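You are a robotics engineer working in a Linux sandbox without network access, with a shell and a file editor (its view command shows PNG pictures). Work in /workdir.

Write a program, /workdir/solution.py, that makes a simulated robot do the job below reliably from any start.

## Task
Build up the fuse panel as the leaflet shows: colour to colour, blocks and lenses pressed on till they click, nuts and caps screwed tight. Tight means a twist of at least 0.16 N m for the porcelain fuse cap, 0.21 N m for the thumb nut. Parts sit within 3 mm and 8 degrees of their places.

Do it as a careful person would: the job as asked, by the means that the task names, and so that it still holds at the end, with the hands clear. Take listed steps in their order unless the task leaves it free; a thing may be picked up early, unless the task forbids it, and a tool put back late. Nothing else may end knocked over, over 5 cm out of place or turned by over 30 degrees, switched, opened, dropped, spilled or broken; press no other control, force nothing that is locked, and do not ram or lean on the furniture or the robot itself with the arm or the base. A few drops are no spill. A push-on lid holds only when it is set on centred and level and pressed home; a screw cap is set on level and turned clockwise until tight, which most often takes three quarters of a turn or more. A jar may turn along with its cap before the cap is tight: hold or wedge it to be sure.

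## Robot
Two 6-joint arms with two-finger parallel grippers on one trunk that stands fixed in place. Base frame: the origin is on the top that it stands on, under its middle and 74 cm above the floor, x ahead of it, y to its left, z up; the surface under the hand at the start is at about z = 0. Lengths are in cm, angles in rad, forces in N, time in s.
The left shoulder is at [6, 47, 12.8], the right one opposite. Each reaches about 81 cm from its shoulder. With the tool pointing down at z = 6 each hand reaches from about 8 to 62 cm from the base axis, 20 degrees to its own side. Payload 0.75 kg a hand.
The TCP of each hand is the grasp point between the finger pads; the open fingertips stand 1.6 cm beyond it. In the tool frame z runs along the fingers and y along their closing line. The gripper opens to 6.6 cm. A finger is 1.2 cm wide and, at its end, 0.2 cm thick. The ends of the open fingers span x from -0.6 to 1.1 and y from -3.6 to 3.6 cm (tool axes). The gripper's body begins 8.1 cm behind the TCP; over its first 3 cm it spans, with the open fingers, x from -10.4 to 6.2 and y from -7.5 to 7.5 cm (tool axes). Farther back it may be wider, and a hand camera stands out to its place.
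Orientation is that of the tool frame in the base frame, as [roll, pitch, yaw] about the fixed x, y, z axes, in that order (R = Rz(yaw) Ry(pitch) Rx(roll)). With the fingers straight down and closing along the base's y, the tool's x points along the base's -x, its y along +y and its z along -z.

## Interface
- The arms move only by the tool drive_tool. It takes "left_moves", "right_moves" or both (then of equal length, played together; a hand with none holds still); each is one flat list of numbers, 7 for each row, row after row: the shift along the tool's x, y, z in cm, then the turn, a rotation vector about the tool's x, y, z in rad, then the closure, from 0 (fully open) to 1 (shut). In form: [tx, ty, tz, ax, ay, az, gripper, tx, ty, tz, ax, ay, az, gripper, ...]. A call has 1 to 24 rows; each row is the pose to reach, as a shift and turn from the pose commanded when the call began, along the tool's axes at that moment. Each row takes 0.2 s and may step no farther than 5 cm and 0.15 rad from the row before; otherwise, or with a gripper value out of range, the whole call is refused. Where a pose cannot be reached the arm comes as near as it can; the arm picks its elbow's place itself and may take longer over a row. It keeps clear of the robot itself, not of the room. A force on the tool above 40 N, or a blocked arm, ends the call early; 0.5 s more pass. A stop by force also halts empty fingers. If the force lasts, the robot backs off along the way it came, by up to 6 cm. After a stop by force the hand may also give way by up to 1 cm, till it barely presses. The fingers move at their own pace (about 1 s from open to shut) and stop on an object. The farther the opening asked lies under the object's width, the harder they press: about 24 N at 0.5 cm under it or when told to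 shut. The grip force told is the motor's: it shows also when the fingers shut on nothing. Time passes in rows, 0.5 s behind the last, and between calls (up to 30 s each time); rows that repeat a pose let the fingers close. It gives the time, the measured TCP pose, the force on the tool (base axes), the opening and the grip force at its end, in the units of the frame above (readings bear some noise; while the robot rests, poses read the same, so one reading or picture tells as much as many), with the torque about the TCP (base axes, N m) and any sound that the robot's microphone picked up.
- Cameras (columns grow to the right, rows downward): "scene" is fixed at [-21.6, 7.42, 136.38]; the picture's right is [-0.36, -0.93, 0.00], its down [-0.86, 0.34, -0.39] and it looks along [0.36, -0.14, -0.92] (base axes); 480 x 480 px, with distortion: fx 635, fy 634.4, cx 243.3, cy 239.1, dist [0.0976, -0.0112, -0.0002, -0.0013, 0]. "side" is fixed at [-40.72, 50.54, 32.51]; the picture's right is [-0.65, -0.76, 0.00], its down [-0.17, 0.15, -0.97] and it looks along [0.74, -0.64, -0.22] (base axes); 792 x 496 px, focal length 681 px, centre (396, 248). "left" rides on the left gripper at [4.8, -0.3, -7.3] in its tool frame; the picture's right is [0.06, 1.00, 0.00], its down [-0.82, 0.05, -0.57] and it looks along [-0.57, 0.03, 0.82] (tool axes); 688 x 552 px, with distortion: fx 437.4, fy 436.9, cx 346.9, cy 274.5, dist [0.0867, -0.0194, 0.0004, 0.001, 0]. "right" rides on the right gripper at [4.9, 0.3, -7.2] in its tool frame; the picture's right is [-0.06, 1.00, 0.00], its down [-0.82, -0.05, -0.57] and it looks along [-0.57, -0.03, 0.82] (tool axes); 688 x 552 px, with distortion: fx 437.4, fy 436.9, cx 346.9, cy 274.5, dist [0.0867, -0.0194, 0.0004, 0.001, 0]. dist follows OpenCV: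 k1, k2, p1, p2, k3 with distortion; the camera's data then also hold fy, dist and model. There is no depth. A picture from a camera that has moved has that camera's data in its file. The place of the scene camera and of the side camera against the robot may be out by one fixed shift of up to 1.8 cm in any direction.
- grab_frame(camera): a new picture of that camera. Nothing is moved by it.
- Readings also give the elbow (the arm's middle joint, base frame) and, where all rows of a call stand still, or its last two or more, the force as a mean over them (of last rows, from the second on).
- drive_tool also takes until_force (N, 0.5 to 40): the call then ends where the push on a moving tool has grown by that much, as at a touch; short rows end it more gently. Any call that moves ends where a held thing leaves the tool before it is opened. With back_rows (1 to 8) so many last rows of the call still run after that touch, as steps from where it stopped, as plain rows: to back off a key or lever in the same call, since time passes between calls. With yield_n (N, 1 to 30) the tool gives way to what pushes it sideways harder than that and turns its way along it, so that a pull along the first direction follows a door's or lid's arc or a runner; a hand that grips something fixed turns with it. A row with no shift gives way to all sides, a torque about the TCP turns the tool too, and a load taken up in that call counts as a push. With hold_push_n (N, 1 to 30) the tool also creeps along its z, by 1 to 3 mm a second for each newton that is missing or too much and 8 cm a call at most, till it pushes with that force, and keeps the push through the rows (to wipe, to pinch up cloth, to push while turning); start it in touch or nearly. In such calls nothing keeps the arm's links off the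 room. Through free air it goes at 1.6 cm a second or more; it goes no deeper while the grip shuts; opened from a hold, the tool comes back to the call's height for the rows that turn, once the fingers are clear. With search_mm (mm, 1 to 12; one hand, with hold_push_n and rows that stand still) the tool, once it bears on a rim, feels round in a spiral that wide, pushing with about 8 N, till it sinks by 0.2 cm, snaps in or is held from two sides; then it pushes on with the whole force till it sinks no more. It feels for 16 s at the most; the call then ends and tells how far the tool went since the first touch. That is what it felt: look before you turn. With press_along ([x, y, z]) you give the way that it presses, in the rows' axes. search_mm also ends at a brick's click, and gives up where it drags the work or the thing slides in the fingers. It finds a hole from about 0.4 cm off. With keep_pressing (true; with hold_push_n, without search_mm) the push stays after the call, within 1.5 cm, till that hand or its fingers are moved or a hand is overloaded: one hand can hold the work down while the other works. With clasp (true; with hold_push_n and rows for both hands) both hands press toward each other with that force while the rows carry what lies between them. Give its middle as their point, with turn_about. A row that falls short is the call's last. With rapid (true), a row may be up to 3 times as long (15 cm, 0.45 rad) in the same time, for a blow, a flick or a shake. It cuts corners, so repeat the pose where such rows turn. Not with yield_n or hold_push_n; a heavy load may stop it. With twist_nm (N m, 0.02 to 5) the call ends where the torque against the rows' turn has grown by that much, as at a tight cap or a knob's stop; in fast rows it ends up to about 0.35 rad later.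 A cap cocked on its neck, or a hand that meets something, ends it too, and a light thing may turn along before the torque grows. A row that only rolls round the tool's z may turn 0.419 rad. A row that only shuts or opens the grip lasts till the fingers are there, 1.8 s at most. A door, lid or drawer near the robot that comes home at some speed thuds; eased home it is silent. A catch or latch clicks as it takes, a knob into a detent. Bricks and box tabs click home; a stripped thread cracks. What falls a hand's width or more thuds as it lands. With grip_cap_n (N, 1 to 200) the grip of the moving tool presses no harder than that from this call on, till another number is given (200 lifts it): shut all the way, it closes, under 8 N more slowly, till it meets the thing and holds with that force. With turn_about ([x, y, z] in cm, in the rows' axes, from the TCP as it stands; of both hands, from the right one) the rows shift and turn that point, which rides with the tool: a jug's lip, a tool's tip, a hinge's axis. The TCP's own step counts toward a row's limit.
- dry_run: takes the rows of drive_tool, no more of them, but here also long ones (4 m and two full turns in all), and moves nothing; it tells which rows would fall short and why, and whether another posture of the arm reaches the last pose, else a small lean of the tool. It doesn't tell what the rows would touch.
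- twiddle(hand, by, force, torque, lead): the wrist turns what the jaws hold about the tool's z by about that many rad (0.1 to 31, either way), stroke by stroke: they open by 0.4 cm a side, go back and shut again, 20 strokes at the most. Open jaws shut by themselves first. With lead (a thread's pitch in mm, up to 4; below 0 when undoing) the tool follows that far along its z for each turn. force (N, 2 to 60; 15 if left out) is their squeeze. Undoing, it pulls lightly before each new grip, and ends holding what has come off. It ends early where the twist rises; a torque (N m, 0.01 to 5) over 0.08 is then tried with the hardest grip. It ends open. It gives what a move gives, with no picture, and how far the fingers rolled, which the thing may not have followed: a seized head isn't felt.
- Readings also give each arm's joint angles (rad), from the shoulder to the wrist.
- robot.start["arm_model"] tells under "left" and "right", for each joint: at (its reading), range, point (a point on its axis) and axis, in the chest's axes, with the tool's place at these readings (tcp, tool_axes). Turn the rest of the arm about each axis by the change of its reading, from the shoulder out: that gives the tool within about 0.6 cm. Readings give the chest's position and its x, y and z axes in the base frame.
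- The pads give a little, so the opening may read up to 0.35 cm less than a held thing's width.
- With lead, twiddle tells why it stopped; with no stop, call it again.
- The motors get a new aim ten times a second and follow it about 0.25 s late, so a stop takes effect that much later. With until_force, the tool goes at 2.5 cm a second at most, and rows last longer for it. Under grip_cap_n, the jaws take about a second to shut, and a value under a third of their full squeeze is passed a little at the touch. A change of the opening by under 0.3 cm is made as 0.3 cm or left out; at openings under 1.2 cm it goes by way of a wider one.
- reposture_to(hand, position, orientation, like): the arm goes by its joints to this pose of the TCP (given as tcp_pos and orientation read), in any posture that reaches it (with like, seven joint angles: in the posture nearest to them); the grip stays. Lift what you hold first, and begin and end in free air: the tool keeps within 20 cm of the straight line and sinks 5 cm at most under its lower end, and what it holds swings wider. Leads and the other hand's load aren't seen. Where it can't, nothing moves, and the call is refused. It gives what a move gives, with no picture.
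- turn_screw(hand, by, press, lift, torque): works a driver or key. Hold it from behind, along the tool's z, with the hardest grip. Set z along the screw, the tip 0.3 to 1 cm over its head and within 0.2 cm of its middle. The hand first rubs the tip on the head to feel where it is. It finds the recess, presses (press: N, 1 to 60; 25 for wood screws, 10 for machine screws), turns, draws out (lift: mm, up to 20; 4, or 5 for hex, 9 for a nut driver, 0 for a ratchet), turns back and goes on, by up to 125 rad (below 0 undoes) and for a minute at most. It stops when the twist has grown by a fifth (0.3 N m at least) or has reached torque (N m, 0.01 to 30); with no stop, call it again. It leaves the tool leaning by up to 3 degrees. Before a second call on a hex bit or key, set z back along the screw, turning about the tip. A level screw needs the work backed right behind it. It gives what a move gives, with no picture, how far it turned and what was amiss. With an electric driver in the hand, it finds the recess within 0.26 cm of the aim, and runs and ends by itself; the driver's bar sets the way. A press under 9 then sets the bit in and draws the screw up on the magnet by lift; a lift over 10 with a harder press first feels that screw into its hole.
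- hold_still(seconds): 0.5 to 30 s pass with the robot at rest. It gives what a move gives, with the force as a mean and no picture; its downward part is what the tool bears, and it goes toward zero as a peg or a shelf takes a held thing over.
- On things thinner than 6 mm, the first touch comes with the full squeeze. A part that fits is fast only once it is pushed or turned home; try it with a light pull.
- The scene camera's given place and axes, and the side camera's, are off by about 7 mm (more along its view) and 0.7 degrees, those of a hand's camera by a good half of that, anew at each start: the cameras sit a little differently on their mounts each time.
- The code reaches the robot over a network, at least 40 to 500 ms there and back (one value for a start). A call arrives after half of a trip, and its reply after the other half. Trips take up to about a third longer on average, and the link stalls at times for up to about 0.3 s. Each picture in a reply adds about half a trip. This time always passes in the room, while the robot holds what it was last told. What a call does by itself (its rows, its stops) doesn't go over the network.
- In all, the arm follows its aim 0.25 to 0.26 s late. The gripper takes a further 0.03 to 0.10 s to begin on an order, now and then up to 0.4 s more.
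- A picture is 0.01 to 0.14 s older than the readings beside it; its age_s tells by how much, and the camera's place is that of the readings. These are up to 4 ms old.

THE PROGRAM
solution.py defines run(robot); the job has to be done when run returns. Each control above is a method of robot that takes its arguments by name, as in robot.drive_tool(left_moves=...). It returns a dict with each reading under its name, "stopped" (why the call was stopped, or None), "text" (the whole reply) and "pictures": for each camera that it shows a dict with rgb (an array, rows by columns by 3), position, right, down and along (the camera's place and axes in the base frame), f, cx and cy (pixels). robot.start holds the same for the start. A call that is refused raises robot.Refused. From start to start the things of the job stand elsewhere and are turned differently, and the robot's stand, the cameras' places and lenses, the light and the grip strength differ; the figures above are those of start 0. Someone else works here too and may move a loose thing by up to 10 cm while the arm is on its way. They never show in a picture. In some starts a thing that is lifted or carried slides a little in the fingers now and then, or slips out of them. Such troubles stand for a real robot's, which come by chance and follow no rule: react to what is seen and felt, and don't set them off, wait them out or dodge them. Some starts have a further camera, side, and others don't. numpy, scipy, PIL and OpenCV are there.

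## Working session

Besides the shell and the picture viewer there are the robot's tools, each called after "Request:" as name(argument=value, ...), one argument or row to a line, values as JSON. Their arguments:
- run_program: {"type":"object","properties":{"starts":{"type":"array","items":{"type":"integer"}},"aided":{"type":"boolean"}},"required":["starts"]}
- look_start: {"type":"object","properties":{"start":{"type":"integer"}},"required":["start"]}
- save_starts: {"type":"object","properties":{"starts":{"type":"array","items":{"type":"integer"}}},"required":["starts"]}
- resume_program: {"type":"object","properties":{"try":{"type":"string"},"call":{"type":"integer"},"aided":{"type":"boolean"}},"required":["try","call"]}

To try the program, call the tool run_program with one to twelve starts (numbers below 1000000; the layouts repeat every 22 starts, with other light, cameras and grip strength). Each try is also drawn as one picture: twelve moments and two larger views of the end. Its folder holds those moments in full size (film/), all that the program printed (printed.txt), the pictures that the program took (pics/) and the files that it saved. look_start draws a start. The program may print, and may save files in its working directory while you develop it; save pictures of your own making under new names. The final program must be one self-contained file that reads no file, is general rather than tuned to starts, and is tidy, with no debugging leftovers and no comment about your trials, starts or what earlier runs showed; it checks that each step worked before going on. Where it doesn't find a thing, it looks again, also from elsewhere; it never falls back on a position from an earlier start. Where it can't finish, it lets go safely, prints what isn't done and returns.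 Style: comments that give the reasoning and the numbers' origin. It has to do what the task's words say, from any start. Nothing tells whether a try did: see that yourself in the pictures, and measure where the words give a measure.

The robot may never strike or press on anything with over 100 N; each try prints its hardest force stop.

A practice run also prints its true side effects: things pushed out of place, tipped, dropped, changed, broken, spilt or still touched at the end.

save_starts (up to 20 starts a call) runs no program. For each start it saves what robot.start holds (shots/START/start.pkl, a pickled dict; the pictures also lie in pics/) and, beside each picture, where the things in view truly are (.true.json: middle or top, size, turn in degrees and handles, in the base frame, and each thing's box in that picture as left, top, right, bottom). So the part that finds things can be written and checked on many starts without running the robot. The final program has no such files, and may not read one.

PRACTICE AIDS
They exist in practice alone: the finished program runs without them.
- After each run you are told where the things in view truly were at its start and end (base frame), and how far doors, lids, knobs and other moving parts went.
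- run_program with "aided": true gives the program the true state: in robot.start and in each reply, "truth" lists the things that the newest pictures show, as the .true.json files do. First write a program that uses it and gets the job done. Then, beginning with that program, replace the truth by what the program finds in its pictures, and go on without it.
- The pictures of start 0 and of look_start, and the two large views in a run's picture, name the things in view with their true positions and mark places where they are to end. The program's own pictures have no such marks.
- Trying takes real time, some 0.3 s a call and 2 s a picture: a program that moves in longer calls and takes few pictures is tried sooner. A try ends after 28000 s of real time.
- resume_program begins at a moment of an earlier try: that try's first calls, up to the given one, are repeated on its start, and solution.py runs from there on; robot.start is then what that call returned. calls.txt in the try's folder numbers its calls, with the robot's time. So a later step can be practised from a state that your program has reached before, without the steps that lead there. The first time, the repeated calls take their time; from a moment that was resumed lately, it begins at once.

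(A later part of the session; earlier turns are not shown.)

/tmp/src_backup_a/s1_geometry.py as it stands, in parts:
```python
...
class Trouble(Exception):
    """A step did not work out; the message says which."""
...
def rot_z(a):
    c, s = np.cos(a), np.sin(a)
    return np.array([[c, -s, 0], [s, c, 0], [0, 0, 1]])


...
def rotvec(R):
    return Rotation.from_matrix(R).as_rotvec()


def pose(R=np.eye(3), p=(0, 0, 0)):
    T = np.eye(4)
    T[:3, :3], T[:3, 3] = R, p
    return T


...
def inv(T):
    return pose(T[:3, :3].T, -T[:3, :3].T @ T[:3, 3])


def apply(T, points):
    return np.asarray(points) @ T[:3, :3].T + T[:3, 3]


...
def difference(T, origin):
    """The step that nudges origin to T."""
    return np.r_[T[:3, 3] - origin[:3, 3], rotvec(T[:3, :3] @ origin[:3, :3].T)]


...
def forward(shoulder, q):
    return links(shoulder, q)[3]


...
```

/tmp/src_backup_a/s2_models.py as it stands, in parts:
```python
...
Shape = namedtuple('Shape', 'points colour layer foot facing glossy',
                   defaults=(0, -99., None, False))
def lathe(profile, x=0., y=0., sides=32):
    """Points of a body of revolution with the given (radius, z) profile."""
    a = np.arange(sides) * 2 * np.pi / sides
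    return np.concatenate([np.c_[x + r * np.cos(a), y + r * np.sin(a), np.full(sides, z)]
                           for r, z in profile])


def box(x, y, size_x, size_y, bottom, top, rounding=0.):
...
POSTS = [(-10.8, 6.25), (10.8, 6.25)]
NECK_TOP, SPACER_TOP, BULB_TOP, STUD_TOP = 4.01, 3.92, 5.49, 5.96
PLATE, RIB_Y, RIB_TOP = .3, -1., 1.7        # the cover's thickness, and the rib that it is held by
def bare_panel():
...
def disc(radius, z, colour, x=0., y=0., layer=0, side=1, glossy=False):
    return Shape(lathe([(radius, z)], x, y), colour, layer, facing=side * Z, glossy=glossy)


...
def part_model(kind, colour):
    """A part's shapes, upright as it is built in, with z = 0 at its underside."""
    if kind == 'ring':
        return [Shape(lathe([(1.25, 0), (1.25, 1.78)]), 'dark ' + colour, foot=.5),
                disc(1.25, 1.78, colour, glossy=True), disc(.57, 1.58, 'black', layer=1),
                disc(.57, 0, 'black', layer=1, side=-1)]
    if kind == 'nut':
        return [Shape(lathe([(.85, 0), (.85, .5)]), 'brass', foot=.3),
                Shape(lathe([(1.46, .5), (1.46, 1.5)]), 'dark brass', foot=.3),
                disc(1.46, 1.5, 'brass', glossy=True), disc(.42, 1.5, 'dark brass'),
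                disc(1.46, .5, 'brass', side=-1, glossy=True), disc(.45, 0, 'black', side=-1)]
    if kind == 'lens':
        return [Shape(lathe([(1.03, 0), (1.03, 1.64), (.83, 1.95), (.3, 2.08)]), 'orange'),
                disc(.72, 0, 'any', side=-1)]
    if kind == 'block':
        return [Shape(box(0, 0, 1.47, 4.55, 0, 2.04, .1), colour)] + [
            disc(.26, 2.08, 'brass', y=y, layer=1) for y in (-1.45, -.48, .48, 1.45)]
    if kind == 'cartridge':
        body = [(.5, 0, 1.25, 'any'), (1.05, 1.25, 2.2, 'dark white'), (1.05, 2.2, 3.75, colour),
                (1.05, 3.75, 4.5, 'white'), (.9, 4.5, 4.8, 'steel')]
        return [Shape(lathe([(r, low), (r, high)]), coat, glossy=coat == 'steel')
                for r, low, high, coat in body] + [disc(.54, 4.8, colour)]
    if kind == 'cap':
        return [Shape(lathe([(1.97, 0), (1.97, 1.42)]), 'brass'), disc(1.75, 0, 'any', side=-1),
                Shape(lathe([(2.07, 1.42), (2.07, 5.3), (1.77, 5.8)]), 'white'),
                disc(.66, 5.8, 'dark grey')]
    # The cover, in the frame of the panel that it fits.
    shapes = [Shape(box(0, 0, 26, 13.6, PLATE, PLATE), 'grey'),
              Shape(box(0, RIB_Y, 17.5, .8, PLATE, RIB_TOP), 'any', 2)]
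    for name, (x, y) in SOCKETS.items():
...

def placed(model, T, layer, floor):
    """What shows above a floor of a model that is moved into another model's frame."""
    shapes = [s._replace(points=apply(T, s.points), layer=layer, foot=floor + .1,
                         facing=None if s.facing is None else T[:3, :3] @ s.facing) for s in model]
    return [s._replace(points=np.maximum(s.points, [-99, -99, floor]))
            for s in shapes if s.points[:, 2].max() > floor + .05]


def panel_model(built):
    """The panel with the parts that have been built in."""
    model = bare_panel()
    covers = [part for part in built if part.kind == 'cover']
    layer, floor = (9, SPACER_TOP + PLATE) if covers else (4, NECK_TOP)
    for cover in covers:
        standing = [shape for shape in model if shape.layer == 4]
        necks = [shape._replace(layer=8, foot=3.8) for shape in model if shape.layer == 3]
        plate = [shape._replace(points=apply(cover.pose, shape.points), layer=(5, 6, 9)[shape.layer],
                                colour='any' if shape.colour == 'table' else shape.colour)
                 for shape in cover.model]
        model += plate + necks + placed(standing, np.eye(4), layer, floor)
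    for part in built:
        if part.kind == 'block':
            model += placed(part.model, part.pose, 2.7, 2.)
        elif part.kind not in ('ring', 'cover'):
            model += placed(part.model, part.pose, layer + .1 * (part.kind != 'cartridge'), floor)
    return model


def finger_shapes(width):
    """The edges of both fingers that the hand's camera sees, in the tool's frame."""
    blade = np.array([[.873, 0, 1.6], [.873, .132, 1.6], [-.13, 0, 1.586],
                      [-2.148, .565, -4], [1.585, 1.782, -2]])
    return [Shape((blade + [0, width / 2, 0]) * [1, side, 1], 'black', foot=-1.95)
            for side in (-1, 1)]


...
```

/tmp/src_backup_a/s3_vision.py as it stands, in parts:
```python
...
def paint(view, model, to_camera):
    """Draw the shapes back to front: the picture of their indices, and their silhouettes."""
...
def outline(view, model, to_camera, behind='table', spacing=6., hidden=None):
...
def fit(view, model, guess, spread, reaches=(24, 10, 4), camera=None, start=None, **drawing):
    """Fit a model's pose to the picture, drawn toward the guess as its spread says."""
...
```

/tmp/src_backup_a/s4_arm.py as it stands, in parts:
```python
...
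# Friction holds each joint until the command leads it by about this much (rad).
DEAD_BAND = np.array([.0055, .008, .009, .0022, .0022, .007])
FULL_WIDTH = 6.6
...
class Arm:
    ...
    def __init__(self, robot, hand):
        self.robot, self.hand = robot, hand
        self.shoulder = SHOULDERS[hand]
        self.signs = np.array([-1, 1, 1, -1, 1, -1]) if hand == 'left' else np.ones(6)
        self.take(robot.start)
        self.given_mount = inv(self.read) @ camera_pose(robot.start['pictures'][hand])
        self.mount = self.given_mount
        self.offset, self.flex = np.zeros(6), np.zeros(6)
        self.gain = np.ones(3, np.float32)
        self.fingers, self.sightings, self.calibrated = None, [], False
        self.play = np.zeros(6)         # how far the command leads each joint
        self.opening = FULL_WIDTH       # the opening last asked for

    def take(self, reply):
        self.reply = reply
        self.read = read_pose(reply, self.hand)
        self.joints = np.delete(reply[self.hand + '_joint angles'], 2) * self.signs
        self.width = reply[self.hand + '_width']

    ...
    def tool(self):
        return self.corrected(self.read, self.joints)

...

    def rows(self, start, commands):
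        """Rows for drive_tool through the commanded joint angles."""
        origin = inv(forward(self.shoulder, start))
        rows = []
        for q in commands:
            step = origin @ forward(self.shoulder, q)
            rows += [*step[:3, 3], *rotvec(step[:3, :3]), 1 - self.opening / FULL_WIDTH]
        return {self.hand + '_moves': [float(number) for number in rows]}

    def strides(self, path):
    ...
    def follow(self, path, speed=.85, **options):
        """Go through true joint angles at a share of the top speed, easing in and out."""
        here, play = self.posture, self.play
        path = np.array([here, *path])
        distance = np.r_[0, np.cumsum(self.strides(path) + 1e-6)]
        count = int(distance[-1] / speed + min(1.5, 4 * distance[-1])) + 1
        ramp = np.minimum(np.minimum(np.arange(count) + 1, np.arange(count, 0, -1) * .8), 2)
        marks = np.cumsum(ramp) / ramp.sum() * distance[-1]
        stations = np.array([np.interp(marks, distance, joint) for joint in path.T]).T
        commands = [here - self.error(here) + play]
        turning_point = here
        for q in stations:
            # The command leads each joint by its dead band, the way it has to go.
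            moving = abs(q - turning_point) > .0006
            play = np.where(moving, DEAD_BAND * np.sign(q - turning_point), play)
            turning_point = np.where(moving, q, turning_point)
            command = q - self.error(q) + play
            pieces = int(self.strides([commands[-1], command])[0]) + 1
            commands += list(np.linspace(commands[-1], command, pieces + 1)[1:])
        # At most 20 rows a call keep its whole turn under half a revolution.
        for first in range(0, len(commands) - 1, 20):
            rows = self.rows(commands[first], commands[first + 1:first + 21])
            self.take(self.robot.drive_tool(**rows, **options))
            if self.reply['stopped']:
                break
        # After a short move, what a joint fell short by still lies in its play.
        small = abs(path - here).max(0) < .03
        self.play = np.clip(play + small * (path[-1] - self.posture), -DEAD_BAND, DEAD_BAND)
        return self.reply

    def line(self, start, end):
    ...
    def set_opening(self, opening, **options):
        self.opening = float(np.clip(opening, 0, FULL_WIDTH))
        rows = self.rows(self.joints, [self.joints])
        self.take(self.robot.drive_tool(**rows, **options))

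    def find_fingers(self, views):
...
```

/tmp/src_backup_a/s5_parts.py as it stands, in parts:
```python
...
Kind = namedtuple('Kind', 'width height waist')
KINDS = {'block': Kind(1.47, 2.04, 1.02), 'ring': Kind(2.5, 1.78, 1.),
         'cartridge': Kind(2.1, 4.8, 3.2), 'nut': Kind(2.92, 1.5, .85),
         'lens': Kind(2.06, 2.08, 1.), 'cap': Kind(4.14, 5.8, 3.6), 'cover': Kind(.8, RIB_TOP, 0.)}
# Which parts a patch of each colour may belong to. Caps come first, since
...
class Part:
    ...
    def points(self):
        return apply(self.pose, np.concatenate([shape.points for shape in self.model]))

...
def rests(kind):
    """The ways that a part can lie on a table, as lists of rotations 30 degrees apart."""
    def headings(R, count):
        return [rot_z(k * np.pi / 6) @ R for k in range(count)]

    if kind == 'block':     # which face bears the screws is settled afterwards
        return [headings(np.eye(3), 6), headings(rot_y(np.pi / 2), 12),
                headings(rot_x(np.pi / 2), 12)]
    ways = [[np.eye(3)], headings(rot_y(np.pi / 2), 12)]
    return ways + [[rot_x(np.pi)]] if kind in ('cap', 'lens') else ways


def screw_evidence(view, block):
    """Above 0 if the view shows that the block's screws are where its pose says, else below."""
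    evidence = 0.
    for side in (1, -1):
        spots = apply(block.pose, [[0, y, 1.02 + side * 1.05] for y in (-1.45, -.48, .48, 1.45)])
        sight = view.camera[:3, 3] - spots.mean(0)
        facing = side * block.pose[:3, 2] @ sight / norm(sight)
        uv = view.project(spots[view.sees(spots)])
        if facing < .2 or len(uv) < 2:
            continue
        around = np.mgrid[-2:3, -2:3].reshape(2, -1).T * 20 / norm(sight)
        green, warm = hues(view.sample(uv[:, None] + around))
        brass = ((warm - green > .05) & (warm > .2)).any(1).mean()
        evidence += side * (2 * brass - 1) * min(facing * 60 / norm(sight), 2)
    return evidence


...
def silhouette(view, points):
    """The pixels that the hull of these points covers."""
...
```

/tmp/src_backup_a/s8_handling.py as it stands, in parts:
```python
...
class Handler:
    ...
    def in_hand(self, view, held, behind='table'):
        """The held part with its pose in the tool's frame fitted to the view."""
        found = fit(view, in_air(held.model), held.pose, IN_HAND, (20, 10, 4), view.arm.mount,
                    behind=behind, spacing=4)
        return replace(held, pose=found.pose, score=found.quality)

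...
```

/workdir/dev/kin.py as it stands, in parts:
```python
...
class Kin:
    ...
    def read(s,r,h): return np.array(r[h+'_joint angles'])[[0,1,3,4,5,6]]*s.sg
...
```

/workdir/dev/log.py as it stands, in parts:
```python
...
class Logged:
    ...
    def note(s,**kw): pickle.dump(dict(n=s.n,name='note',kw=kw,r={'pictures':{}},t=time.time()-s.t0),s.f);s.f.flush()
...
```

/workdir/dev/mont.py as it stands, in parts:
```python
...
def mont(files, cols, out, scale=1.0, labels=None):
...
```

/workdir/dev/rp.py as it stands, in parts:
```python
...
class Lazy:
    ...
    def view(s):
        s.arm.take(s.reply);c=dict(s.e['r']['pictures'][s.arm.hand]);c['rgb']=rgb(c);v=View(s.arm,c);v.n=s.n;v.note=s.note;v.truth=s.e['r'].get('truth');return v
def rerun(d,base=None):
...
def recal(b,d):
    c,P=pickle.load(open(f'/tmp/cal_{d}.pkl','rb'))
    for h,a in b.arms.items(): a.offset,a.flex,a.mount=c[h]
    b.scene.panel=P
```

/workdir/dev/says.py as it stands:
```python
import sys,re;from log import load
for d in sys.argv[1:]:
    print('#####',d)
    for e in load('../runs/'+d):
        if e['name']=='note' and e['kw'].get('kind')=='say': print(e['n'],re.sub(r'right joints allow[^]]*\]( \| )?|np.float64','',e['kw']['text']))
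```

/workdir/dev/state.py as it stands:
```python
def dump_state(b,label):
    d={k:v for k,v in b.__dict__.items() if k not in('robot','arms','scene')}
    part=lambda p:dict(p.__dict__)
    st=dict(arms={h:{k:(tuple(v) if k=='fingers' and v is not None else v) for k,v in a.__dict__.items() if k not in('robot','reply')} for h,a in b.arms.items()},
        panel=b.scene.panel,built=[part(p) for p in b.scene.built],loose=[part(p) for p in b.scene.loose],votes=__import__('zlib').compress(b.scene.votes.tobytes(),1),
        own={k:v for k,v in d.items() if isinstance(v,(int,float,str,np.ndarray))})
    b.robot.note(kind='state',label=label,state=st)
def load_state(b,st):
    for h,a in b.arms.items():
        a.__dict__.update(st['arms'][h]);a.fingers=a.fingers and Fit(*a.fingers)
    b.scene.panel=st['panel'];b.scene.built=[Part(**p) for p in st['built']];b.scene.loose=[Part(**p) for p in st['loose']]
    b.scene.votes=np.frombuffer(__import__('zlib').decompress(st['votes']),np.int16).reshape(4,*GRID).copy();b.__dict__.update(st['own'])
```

```bash
cd /workdir && python3 - <<'E'
import re
def sub(path, old, new):
    s=open(path).read()
    assert s.count(old)==1,(path,old[:60],s.count(old))
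    open(path,'w').write(s.replace(old,new))
p='src/s4_arm.py'
sub(p,"DEAD_BAND = np.array([.0055, .008, .009, .0022, .0022, .007])","DEAD_BAND = np.array([.005, .007, .0075, .002, .002, .0055])")
sub(p,"""        self.opening = FULL_WIDTH       # the opening last asked for
""","""        self.opening = FULL_WIDTH       # the opening last asked for
        self.heard = ''                 # the sounds since this was last emptied
""")
sub(p,"""    def rows(self, start, commands):
        \"\"\"Rows for drive_tool through the commanded joint angles.\"\"\"
        origin = inv(forward(self.shoulder, start))
        rows = []
        for q in commands:
            step = origin @ forward(self.shoulder, q)
            rows += [*step[:3, 3], *rotvec(step[:3, :3]), 1 - self.opening / FULL_WIDTH]
        return {self.hand + '_moves': [float(number) for number in rows]}
""","""    def drive(self, steps, **options):
        \"\"\"One call through poses in the tool's frame; False if a stop that was asked for ends it.\"\"\"
        rows = [[*step[:3, 3], *rotvec(step[:3, :3]), 1 - self.opening / FULL_WIDTH]
                for step in steps]
        self.take(self.robot.drive_tool(**{self.hand + '_moves': np.ravel(rows).tolist()}, **options))
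        self.heard += self.reply.get('heard') or ''
        stopped = self.reply['stopped']
        if stopped or 'hold_push_n' in options:
            self.play = np.zeros(6)
        if stopped and ('left the tool' in stopped
                        or not options.keys() & {'until_force', 'twist_nm', 'search_mm'}):
            raise Trouble(f'the {self.hand} arm stopped: {stopped}')
        return not stopped
""")
sub(p,"""        # At most 20 rows a call keep its whole turn under half a revolution.
        for first in range(0, len(commands) - 1, 20):
            rows = self.rows(commands[first], commands[first + 1:first + 21])
            self.take(self.robot.drive_tool(**rows, **options))
            if self.reply['stopped']:
                break
        # After a short move, what a joint fell short by still lies in its play.
        small = abs(path - here).max(0) < .03
        self.play = np.clip(play + small * (path[-1] - self.posture), -DEAD_BAND, DEAD_BAND)
        return self.reply
""","""        # A joint that is left at the edge of its dead band creeps on, so the lead is taken back.
        commands += [commands[-1], commands[-1] - .8 * play]
        poses = [forward(self.shoulder, q) for q in commands]
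        while len(poses) > 1:
            # About 20 rows a call keep its whole turn under half a revolution.
            count = 20 if len(poses) > 23 else len(poses) - 1
            if not self.drive([inv(poses[0]) @ T for T in poses[1:count + 1]], **options):
                return False
            poses = poses[count:]
        # After a short move, what a joint fell short by still lies in its play.
        small = abs(path - here).max(0) < .03
        self.play = np.clip(.2 * play + small * (path[-1] - self.posture), -DEAD_BAND, DEAD_BAND)
        return True
""")
sub(p,"""        rows = self.rows(self.joints, [self.joints])
        self.take(self.robot.drive_tool(**rows, **options))
""","""        self.drive([np.eye(4)], **options)

    def press(self, force, seconds=1., **options):
        \"\"\"Push straight down with a force.\"\"\"
        return self.drive([np.eye(4)] * round(seconds * 5), hold_push_n=force,
                          press_along=(-self.tool[2, :3]).tolist(), **options)

    def roll(self, angle, stride=.4, **options):
        \"\"\"Turn the last joint alone, by a stride in each row; above 0 is clockwise from above.\"\"\"
        count = int(abs(angle) / stride) + 1
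        for rows in np.array_split(np.arange(count), int(max(abs(angle) / 2.6, count / 24.5)) + 1):
            steps = [pose(rot_z(angle / count * (k + 1))) for k in range(len(rows))]
            if not self.drive(steps, **options):
                return False
        return True

    @property
    def twist(self):
        \"\"\"The torque (N m) that the wrist exerts, clockwise from above.\"\"\"
        return -self.read[:3, 2] @ self.reply[self.hand + '_torque']
""")
p='src/s2_models.py'
sub(p,"""        return [Shape(lathe([(1.25, 0), (1.25, 1.78)]), 'dark ' + colour, foot=.5),
                disc(1.25, 1.78,""","""        return [Shape(lathe([(1.24, 0), (1.24, 1.78)]), 'dark ' + colour, foot=.5),
                disc(1.24, 1.78,""")
sub(p,"lathe([(1.03, 0), (1.03, 1.64), (.83, 1.95), (.3, 2.08)])","lathe([(1.04, 0), (1.04, 1.66), (.84, 1.97), (.3, 2.1)])")
sub(p,"box(0, 0, 1.47, 4.55, 0, 2.04, .1)","box(0, 0, 1.485, 4.6, 0, 2.06, .1)")
sub(p,"disc(.26, 2.08, 'brass'","disc(.26, 2.1, 'brass'")
sub(p,"""(1.05, 1.25, 2.2, 'dark white'), (1.05, 2.2, 3.75, colour),
                (1.05, 3.75, 4.5, 'white')""","""(1.04, 1.25, 2.2, 'dark white'), (1.04, 2.2, 3.75, colour),
                (1.04, 3.75, 4.5, 'white')""")
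sub(p,"disc(.54, 4.8, colour)","disc(.535, 4.8, colour)")
sub(p,"NECK_TOP, SPACER_TOP, BULB_TOP, STUD_TOP = 4.01, 3.92, 5.49, 5.96","NECK_TOP, SPACER_TOP, BULB_TOP, STUD_TOP = 4.01, 3.95, 5.49, 5.96")
s=open(p).read()
a=s.index("def placed(model"); b=s.index("def finger_shapes")
s=s[:a]+'''def placed(model, T, layer, floor):
    """What shows above a floor of a model that is moved into another model's frame."""
    shapes = [s._replace(points=apply(T, s.points), layer=layer + s.layer / 100, foot=floor + .1,
                         facing=None if s.facing is None else T[:3, :3] @ s.facing) for s in model]
    return [s._replace(points=np.maximum(s.points, [-99, -99, floor]))
            for s in shapes if s.points[:, 2].max() > floor + .05]


def muted(model):
    """Shapes that hide what lies behind them, but whose own edges are not used."""
    return [shape._replace(colour='any') for shape in model]


def panel_model(built):
    """The panel with the parts built in. Their edges are not used, as they sit with some play."""
    model = bare_panel()
    layer, floor = 4, NECK_TOP
    for cover in (part for part in built if part.kind == 'cover'):
        # Little of the panel itself shows now, so it is located by its cover.
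        layer, floor = 9, cover.pose[2, 3] + PLATE
        plate = [shape._replace(points=apply(cover.pose, shape.points), layer=(5, 6, 9)[shape.layer],
                                colour='any' if shape.colour == 'table' else shape.colour)
                 for shape in cover.model]
        standing = placed([shape for shape in model if shape.layer == 4], np.eye(4), layer, floor)
        model = muted(model + standing) + plate
    for part in built:
        if part.kind == 'block':
            model += muted(placed(part.model, part.pose, 2.7, 2.))
        elif part.kind != 'cover':
            model += muted(placed(part.model, part.pose, layer, floor))
    return model


'''+s[b:]
open(p,'w').write(s)
p='src/s5_parts.py'
sub(p,"""KINDS = {'block': Kind(1.47, 2.04, 1.02), 'ring': Kind(2.5, 1.78, 1.),
         'cartridge': Kind(2.1, 4.8, 3.2), 'nut': Kind(2.92, 1.5, .85),
         'lens': Kind(2.06, 2.08, 1.), 'cap'""","""KINDS = {'block': Kind(1.485, 2.06, 1.03), 'ring': Kind(2.48, 1.78, 1.),
         'cartridge': Kind(2.08, 4.8, 3.2), 'nut': Kind(2.92, 1.5, .85),
         'lens': Kind(2.08, 2.1, 1.), 'cap'""")
sub(p,"if kind in ('cap', 'lens') else ways","if kind in ('cap', 'lens', 'nut') else ways")
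sub(p,"1.02 + side * 1.05","1.03 + side * 1.07")
E
cd dev; python3 build.py; cat > g9.py <<'E'
from rp import *
HOME={'block':1.5,'ring':3.1,'cartridge':3.5,'cover':4.0,'nut':4.3,'lens':4.5,'cap':3.05}
ims=[]
for d in ('006_start12','006_start6'):
    L,b,V,st=rerun(d);recal(b,d);P=b.scene.panel;built=[];E={}
    for z in V:
        k=z.note.get('kind')
        if k=='after':
            p=Part(**z.note['part']);p.pose[2,3]=HOME[p.kind];built.append(p)
        if k=='hover':
            v=z.view();h=Part(**z.note['held']);hid=v.hidden|(cv2.dilate(silhouette(v,apply(v.tool,h.points)).astype(np.uint8),np.ones((15,15),np.uint8))>0)
            c=apply(inv(P),v.tool[:3,3])*[1,1,0]+[0,0,4.3]
            f=fit(v,panel_model(built),P,(.3,.3,.3,.004,.004,.02),(16,8,4),hidden=hid,spacing=4)
            print(d,z.n,h,np.array([*(apply(inv(P)@f.pose,c)-c)*10,f.quality,f.count]))
E
python3 g9.py
```

```text
006_start12 151 green block [  0.01  -0.85   1.18   0.79 208.  ]
006_start12 192 green ring [  0.33   0.12  -0.08   0.74 551.  ]
006_start12 230 red ring [  0.5    0.05   0.59   0.77 294.  ]
006_start12 266 blue ring [ -0.07  -0.44  -0.29   0.78 339.  ]
006_start12 299 green cartridge [  0.22   0.15   0.3    0.78 566.  ]
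006_start12 333 red cartridge [  0.02  -0.28  -0.35   0.77 352.  ]
006_start12 351 blue cartridge [  0.42  -0.41  -0.38   0.74 329.  ]
006_start12 374 grey cover [-0. -0.  0.  0.  0.]
006_start12 395 brass nut [ -0.27  -0.39   1.01   0.87 206.  ]
006_start12 439 brass nut [ -0.46   0.55   1.54   0.87 194.  ]
006_start12 465 orange lens [ -1.18   2.27   0.68   0.88 203.  ]
006_start12 491 orange lens [ -1.31   1.47   0.73   0.89 200.  ]
006_start12 520 orange lens [ -1.46   0.71   0.59   0.88 265.  ]
006_start12 562 white cap [ -1.47   2.72   0.75   0.84 221.  ]
006_start12 640 white cap [ -2.31   1.18   0.52   0.83 206.  ]
006_start6 150 green block [ -0.19   0.8    0.27   0.82 275.  ]
006_start6 191 green ring [ -0.13  -0.01   0.23   0.82 415.  ]
006_start6 211 red ring [ -0.09   0.13   0.31   0.83 482.  ]
006_start6 263 blue ring [ -0.14   0.37   0.06   0.8  491.  ]
006_start6 297 green cartridge [ -0.13  -0.21   0.4    0.83 428.  ]
006_start6 317 red cartridge [  0.1   -0.05   0.67   0.83 440.  ]
006_start6 357 blue cartridge [ -0.19   0.2    0.02   0.84 468.  ]
006_start6 373 grey cover [0. 0. 0. 0. 0.]
006_start6 392 brass nut [  0.63   0.72   1.32   0.87 263.  ]
006_start6 412 brass nut [  1.25  -0.32   0.8    0.85 281.  ]
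006_start6 433 orange lens [ -0.69  -1.69   0.51   0.75 259.  ]
006_start6 453 orange lens [  0.4   -0.19   0.41   0.86 241.  ]
006_start6 474 orange lens [  0.18   0.57  -0.15   0.76 255.  ]
006_start6 532 white cap [ -0.4   -0.02   0.14   0.77 226.  ]
006_start6 590 white cap [ -0.9    0.18   0.19   0.86 220.  ]
006_start6 645 white cap [ -0.85   0.33   0.44   0.86 201.  ]
```

```bash
cd /workdir/dev; cat > g10.py <<'E'
from rp import *
HOME={'block':1.5,'ring':3.1,'cartridge':3.5,'cover':4.0,'nut':4.3,'lens':4.5,'cap':3.05}
def screened(view, part):
    labels = paint(view, part.model, inv(view.arm.mount) @ part.pose)[0]
    solid = np.array([not (part.kind == 'cover' and s.layer == 1 and s.colour in ('any','table')) for s in part.model] + [False])
    return view.hidden | (cv2.dilate(solid[labels].astype(np.uint8),np.ones((11,11),np.uint8))>0)
ims=[]
for d in ('006_start12','006_start6','006_start3','006_start0'):
    L,b,V,st=rerun(d);recal(b,d);P=b.scene.panel;built=[];E={}
    for z in V:
        k=z.note.get('kind')
        if k=='after':
            p=Part(**z.note['part']);p.pose[2,3]=HOME[p.kind];built.append(p)
        if k in('hover','entry') and z.note['held']['kind']=='cover':
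            v=z.view();h=b.in_hand(v,Part(**z.note['held']),'any');hid=screened(v,h);m=panel_model(built)
            f=fit(v,m,P,(.3,.3,.1,.004,.004,.02),(16,8,4),hidden=hid,spacing=4)
            print(d,z.n,k,'%.2f'%h.score,(inv(P)@v.tool@h.pose)[:3,3],difference(f.pose,P)*[10,10,10,57,57,57],'%.2f'%f.quality,f.count)
            if k=='hover':
                im=np.clip(v.rgb*v.gain,0,255).astype(np.uint8)[:,:,::-1].copy();l=outline(v,m,inv(v.camera)@f.pose,spacing=4,hidden=hid)
                for p in (l.uv if l else []): cv2.circle(im,tuple(np.round(p*16).astype(int)),18,(255,0,255),-1,cv2.LINE_AA,4)
                ims.append(im)
mont(ims,2,'../v/m1.png',.7)
E
python3 g10.py
```

```text
006_start12 374 hover 0.80 [ 0.13 -0.34  8.88] [-0.13  0.45 -0.01 -0.17 -0.02 -0.04] 0.72 71
006_start12 379 entry 0.80 [ 0.09 -0.2   7.21] [ 0.18  0.29 -0.14 -0.23 -0.03 -0.02] 0.70 75
006_start6 373 hover 0.81 [0.35 0.08 8.91] [0.11 0.3  0.   0.03 0.06 0.07] 0.84 72
006_start6 376 entry 0.82 [0.14 0.15 7.46] [ 0.16  0.01 -0.21 -0.02  0.1  -0.23] 0.79 77
006_start3 394 hover 0.78 [-0.16 -0.07  8.89] [ 0.06  0.46 -0.17  0.03  0.11 -0.08] 0.79 90
006_start3 398 entry 0.78 [-0.06  0.07  7.43] [ 0.16 -0.01 -0.25  0.04  0.19 -0.01] 0.73 92
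006_start0 386 hover 0.80 [ 0.14 -0.09  8.71] [ 0.25  0.19 -0.39  0.01  0.09  0.03] 0.84 63
006_start0 393 entry 0.80 [-0.18 -0.09  7.34] [ 0.23 -0.2  -0.35  0.    0.09 -0.19] 0.78 66
```

View /workdir/v/m1.png

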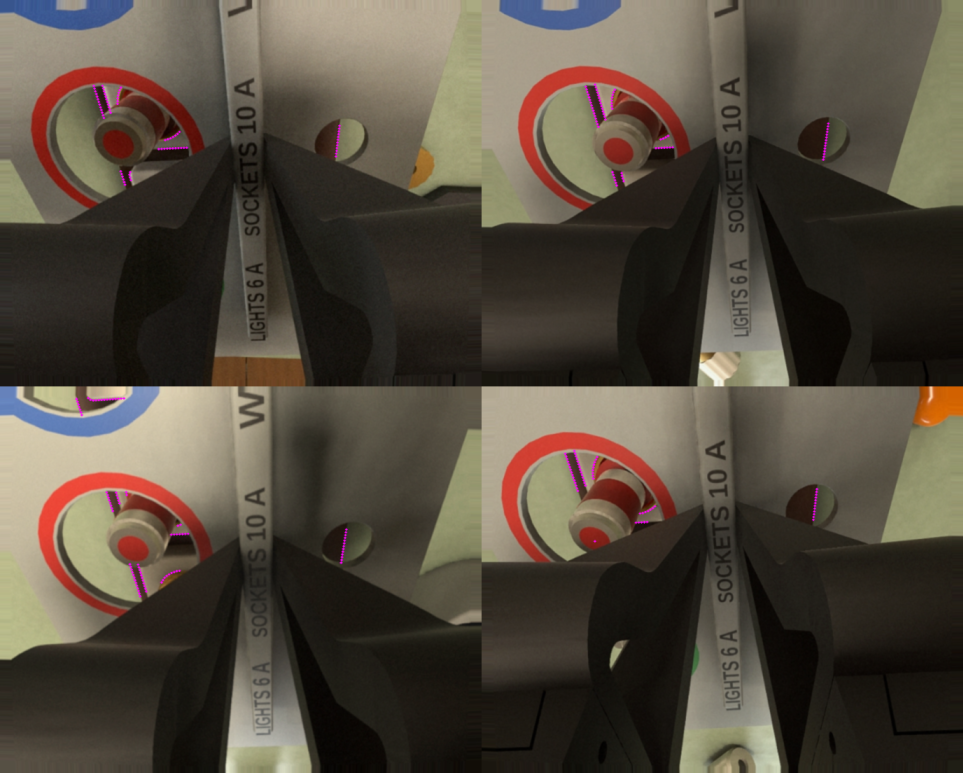

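```bash
cd /workdir/dev; for s in 0 3 12; do python3 says.py 006_start$s | awk '/== block|== nut|== cover/{p=1} /== ring|== lens/{p=0} p' | grep -v -E "^ |Trace|^$|above|hover" | cut -c1-150 | head -48; done
```

```text
93 == block blue 90.5
129  settled xyz [-10.73   2.63   2.3 ] tilt 0.8 F [4.2, 6.3, -1.5] w 1.4 
131  entered xyz [-10.89   2.5    2.02] tilt 0.3 F [0.1, 0.2, 1.9] w 1.4 
132  push10 xyz [-10.85   2.62   1.61] tilt 0.4 F [-1.3, -0.8, 10.1] w 1.4 
133  push20 xyz [-10.84   2.63   1.49] tilt 0.7 F [-3.2, -5.7, 20.5] w 1.4 heard: snap
134  push30 xyz [-10.86   2.63   1.48] tilt 1.0 F [-7.4, -10.6, 31.2] w 1.4 
135  open xyz [-11.28   2.73   0.66] tilt 1.7 F [-2.7, -2.4, 17.8] w 2.42 
137  truth blue terminal block [-10.8    2.55   2.6 ] 0 [1.5, 3.6] panel [28.4, -14.6, 3.0] -94.0
137 == block green 247.2
<run_path>.Trouble: the green block could not be picked up
375 == cover grey 561.8
392  settled xyz [-0.1  -0.07  7.34] tilt 0.6 F [0.2, 0.6, -3.6] w 0.88 
394  entered xyz [-0.1   0.04  6.62] tilt 0.2 F [0.3, 0.5, 1.2] w 0.88 
395  down xyz [-0.48  0.5   5.57] tilt 2.1 F [0.3, -3.2, 25.3] w 1.05 
396  open xyz [-0.46  0.86  5.58] tilt 2.5 F [1.2, -2.4, 25.3] w 1.75 
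398  truth cover plate [-0.52  0.26  6.1 ] 11 [4.0, 8.2] panel [28.4, -14.6, 3.0] -94.0
398 == nut brass 587.0
415  settled xyz [-10.7   -4.09   6.44] tilt 1.0 F [-1.1, -2.8, 0.8] w 2.73 
417  entered xyz [-10.9   -4.     6.18] tilt 1.0 F [0.8, -1.2, 8.6] w 2.73 
418  down xyz [-11.02  -3.89   5.92] tilt 1.2 F [-0.4, -5.0, 19.3] w 2.69 
419  push4 xyz [-10.89  -4.03   5.93] tilt 0.5 F [0.4, -4.7, 4.9] w 2.69 
421  twiddle xyz [-10.85  -4.26   7.04] tilt 3.2 F [-0.8, -1.9, 0.4] w 6.54 fingers rolled: 0.75 | strokes: 4
423  twiddle xyz [-9.73 -4.06  6.84] tilt 2.6 F [1.0, 1.2, -0.3] w 6.61 fingers rolled: 2.723 | strokes: 4
425  twiddle xyz [-9.16 -3.62  6.07] tilt 3.8 F [0.6, 0.3, 3.0] w 3.81 fingers rolled: 3.142 | strokes: 2 | stopped: the grip shut on nothing
427  open xyz [-9.14 -3.59  6.06] tilt 3.7 F [0.6, 0.6, 0.5] w 3.88 
427 say(b,'==',kind,c,b.arms['right'].reply['clock']);held=b.fetch(kind,c);insert(b,held,np.array(xy),entry,seat)
<run_path>.Trouble: the right arm cannot reach that far
427 == nut brass 807.8
441  settled xyz [10.84 -4.2   6.43] tilt 0.4 F [1.8, 2.3, -1.0] w 0.0 
443  entered xyz [10.75 -3.83  6.19] tilt 0.5 F [-1.0, -2.2, 18.5] w 0.0 
444  down xyz [10.61 -3.69  6.2 ] tilt 1.8 F [0.4, -0.3, 3.8] w 0.0 stops so far: 1, the hardest at 49 N | stopped in row 3 (right hand): the force on
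445  push4 xyz [10.59 -3.67  6.2 ] tilt 1.9 F [-0.8, -2.8, 6.6] w 0.0 stops so far: 1, the hardest at 49 N
447  twiddle xyz [10.59 -3.67  6.2 ] tilt 1.9 F [-0.1, -1.1, 2.3] w 0.0 stops so far: 1, the hardest at 49 N | fingers rolled: 0.0 | strokes: 0 | stop
449  open xyz [10.63 -3.47  6.29] tilt 2.0 F [0.2, -1.9, 3.4] w 3.74 stops so far: 1, the hardest at 49 N
95 == block blue 84.0
<run_path>.Trouble: the blue block could not be picked up
128 == block green 298.5
<run_path>.Trouble: the green block could not be picked up
383 == cover grey 643.7
397  settled xyz [ 0.02 -0.    7.43] tilt 0.2 F [-0.3, 0.4, 0.6] w 0.84 
399  entered xyz [-0.05 -0.05  6.55] tilt 0.5 F [0.3, 0.0, -0.1] w 0.84 
400  down xyz [-0.02 -0.14  4.06] tilt 0.2 F [0.1, -1.8, 14.3] w 0.84 
401  open xyz [-0.   -0.    4.06] tilt 0.5 F [0.0, 0.2, 0.5] w 1.75 
403  truth cover plate [-0.1 -0.1  4.9] 0 [4.0, 5.7] panel [16.0, -12.3, 3.0] -91.0
403 == nut brass 673.4
421  settled xyz [-10.88  -4.15   6.71] tilt 0.3 F [0.7, 4.1, -2.1] w 2.71 
423  entered xyz [-10.9   -4.29   6.02] tilt 0.6 F [0.6, 1.3, 1.4] w 2.71 
424  down xyz [-11.    -4.57   5.43] tilt 0.7 F [-1.7, -0.6, 8.7] w 2.69 
425  push4 xyz [-11.01  -4.57   5.39] tilt 0.7 F [0.2, 0.4, 4.1] w 2.69 
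427  twiddle xyz [-12.16  -5.37   5.89] tilt 6.5 F [-0.2, 2.6, 0.4] w 0.0 fingers rolled: 0.0 | strokes: 0 | stopped: the grip shut on nothing
429  open xyz [-12.04  -5.38   5.86] tilt 6.3 F [0.1, -0.6, -0.3] w 3.79 
431 == nut brass 739.6
446  settled xyz [10.8  -4.25  6.18] tilt 0.2 F [-0.8, 1.4, 1.1] w 2.69 
448  entered xyz [10.83 -4.07  5.55] tilt 0.2 F [-0.4, 1.6, 1.4] w 2.69 
449  down xyz [10.69 -4.15  4.91] tilt 0.3 F [0.9, 2.1, 3.6] w 2.69 
450  push4 xyz [10.61 -4.15  4.47] tilt 0.4 F [0.0, 2.1, 12.4] w 2.69 
452  twiddle xyz [10.54 -4.39  4.16] tilt 1.7 F [-0.9, -1.5, -0.9] w 4.2 fingers rolled: 9.006 | strokes: 5
454  twiddle xyz [11.44 -3.73  4.09] tilt 6.4 F [0.3, -1.2, 0.1] w 4.22 fingers rolled: 9.006 | strokes: 4
456  twiddle xyz [11.56 -4.    5.  ] tilt 6.9 F [-0.5, -0.8, 1.9] w 6.6 fingers rolled: 6.632 | strokes: 3
458  open xyz [11.57 -3.92  4.96] tilt 7.1 F [-0.3, -1.3, -0.2] w 3.79 
460  truth thumb nut [10.78 -4.31  5.4 ] 0 [4.7, 6.2] panel [16.0, -12.3, 3.0] -91.0
93 == block blue 97.5
<run_path>.Trouble: the blue block could not be picked up
118 == block green 232.3
157  settled xyz [10.91  2.72  2.63] tilt 0.5 F [1.7, 0.8, -2.1] w 1.38 
159  entered xyz [10.85  2.69  1.74] tilt 0.1 F [0.1, -0.4, 1.7] w 1.38 
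160  push10 xyz [10.92  2.72  1.61] tilt 0.5 F [-1.2, -0.6, 9.5] w 1.38 
161  push20 xyz [10.93  2.74  1.48] tilt 0.6 F [-3.2, -4.4, 22.6] w 1.38 heard: snap
162  push30 xyz [10.94  2.76  1.46] tilt 0.7 F [-7.3, -6.8, 31.9] w 1.38 
163  open xyz [10.93  2.75  1.5 ] tilt 0.7 F [-0.8, -0.2, 0.1] w 2.4 
165  truth green terminal block [10.83  2.58  2.6 ] 0 [1.5, 3.6] panel [22.2, -27.2, 3.0] 6.0
363 == cover grey 629.6
378  settled xyz [0.05 0.01 7.19] tilt 0.1 F [0.2, 1.0, -0.3] w 0.83 
380  entered xyz [-0.02  0.17  6.6 ] tilt 0.1 F [0.5, -1.1, 0.7] w 0.83 
381  down xyz [-0.05  0.1   4.02] tilt 0.5 F [-3.4, -0.2, 12.0] w 0.83 
382  open xyz [0.03 0.17 3.99] tilt 0.6 F [2.2, -0.3, 0.6] w 1.73 
384  truth cover plate [-0.02 -0.2   4.9 ] 0 [4.0, 5.7] panel [22.2, -27.2, 3.0] 6.0
384 == nut brass 659.2
398  settled xyz [-10.8   -4.19   6.34] tilt 0.2 F [-0.1, 1.8, 0.7] w 2.69 
400  entered xyz [-10.77  -4.16   5.66] tilt 0.1 F [-1.6, -1.5, 13.3] w 2.69 
401  down xyz [-10.65  -4.07   4.71] tilt 0.4 F [-0.3, 0.5, 6.7] w 2.69 
402  push4 xyz [-10.65  -4.07   4.71] tilt 0.4 F [-0.9, -0.8, 9.2] w 2.69 
404  twiddle xyz [-11.06  -4.66   4.54] tilt 11.3 F [2.1, 2.8, 0.1] w 6.59 fingers rolled: 8.727 | strokes: 4
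406  twiddle xyz [-10.92  -4.44   4.31] tilt 9.9 F [1.4, 2.0, -0.7] w 4.22 fingers rolled: 9.006 | strokes: 4
408  twiddle xyz [-11.19  -4.83   4.21] tilt 8.6 F [-5.6, -10.8, 16.0] w 6.34 fingers rolled: 9.006 | strokes: 6
410  open xyz [-10.92  -4.39   4.03] tilt 7.7 F [-0.4, -1.0, 1.1] w 3.87 
412  truth thumb nut [-10.8   -4.19   5.4 ] 0 [4.7, 6.2] panel [22.1, -27.1, 3.0] 6.0
412 == nut brass 870.7
445  settled xyz [10.93 -4.11  6.18] tilt 0.3 F [2.3, 2.3, -2.5] w 2.72 
447  entered xyz [10.9  -4.07  5.62] tilt 0.4 F [0.3, -0.6, 3.0] w 2.72 
448  down xyz [11.07 -4.16  5.4 ] tilt 0.6 F [-0.5, -1.7, 11.1] w 2.69 
449  push4 xyz [10.89 -4.23  5.3 ] tilt 0.3 F [-0.7, -2.7, 9.2] w 2.69 
451  twiddle xyz [10.68 -4.44  5.85] tilt 9.1 F [0.5, 0.6, 1.1] w 6.59 fingers rolled: 4.416 | strokes: 5
453  twiddle xyz [10.52 -4.45  5.9 ] tilt 9.1 F [-0.9, -0.8, 0.0] w 0.0 fingers rolled: 0.0 | strokes: 0 | stopped: the grip shut on nothing
455  open xyz [10.52 -4.45  5.9 ] tilt 9.1 F [-0.6, -1.1, 1.0] w 3.81 
455 say(b,'==',kind,c,b.arms['right'].reply['clock']);held=b.fetch(kind,c);insert(b,held,np.array(xy),entry,seat)
<run_path>.Trouble: the right arm cannot reach that far
```

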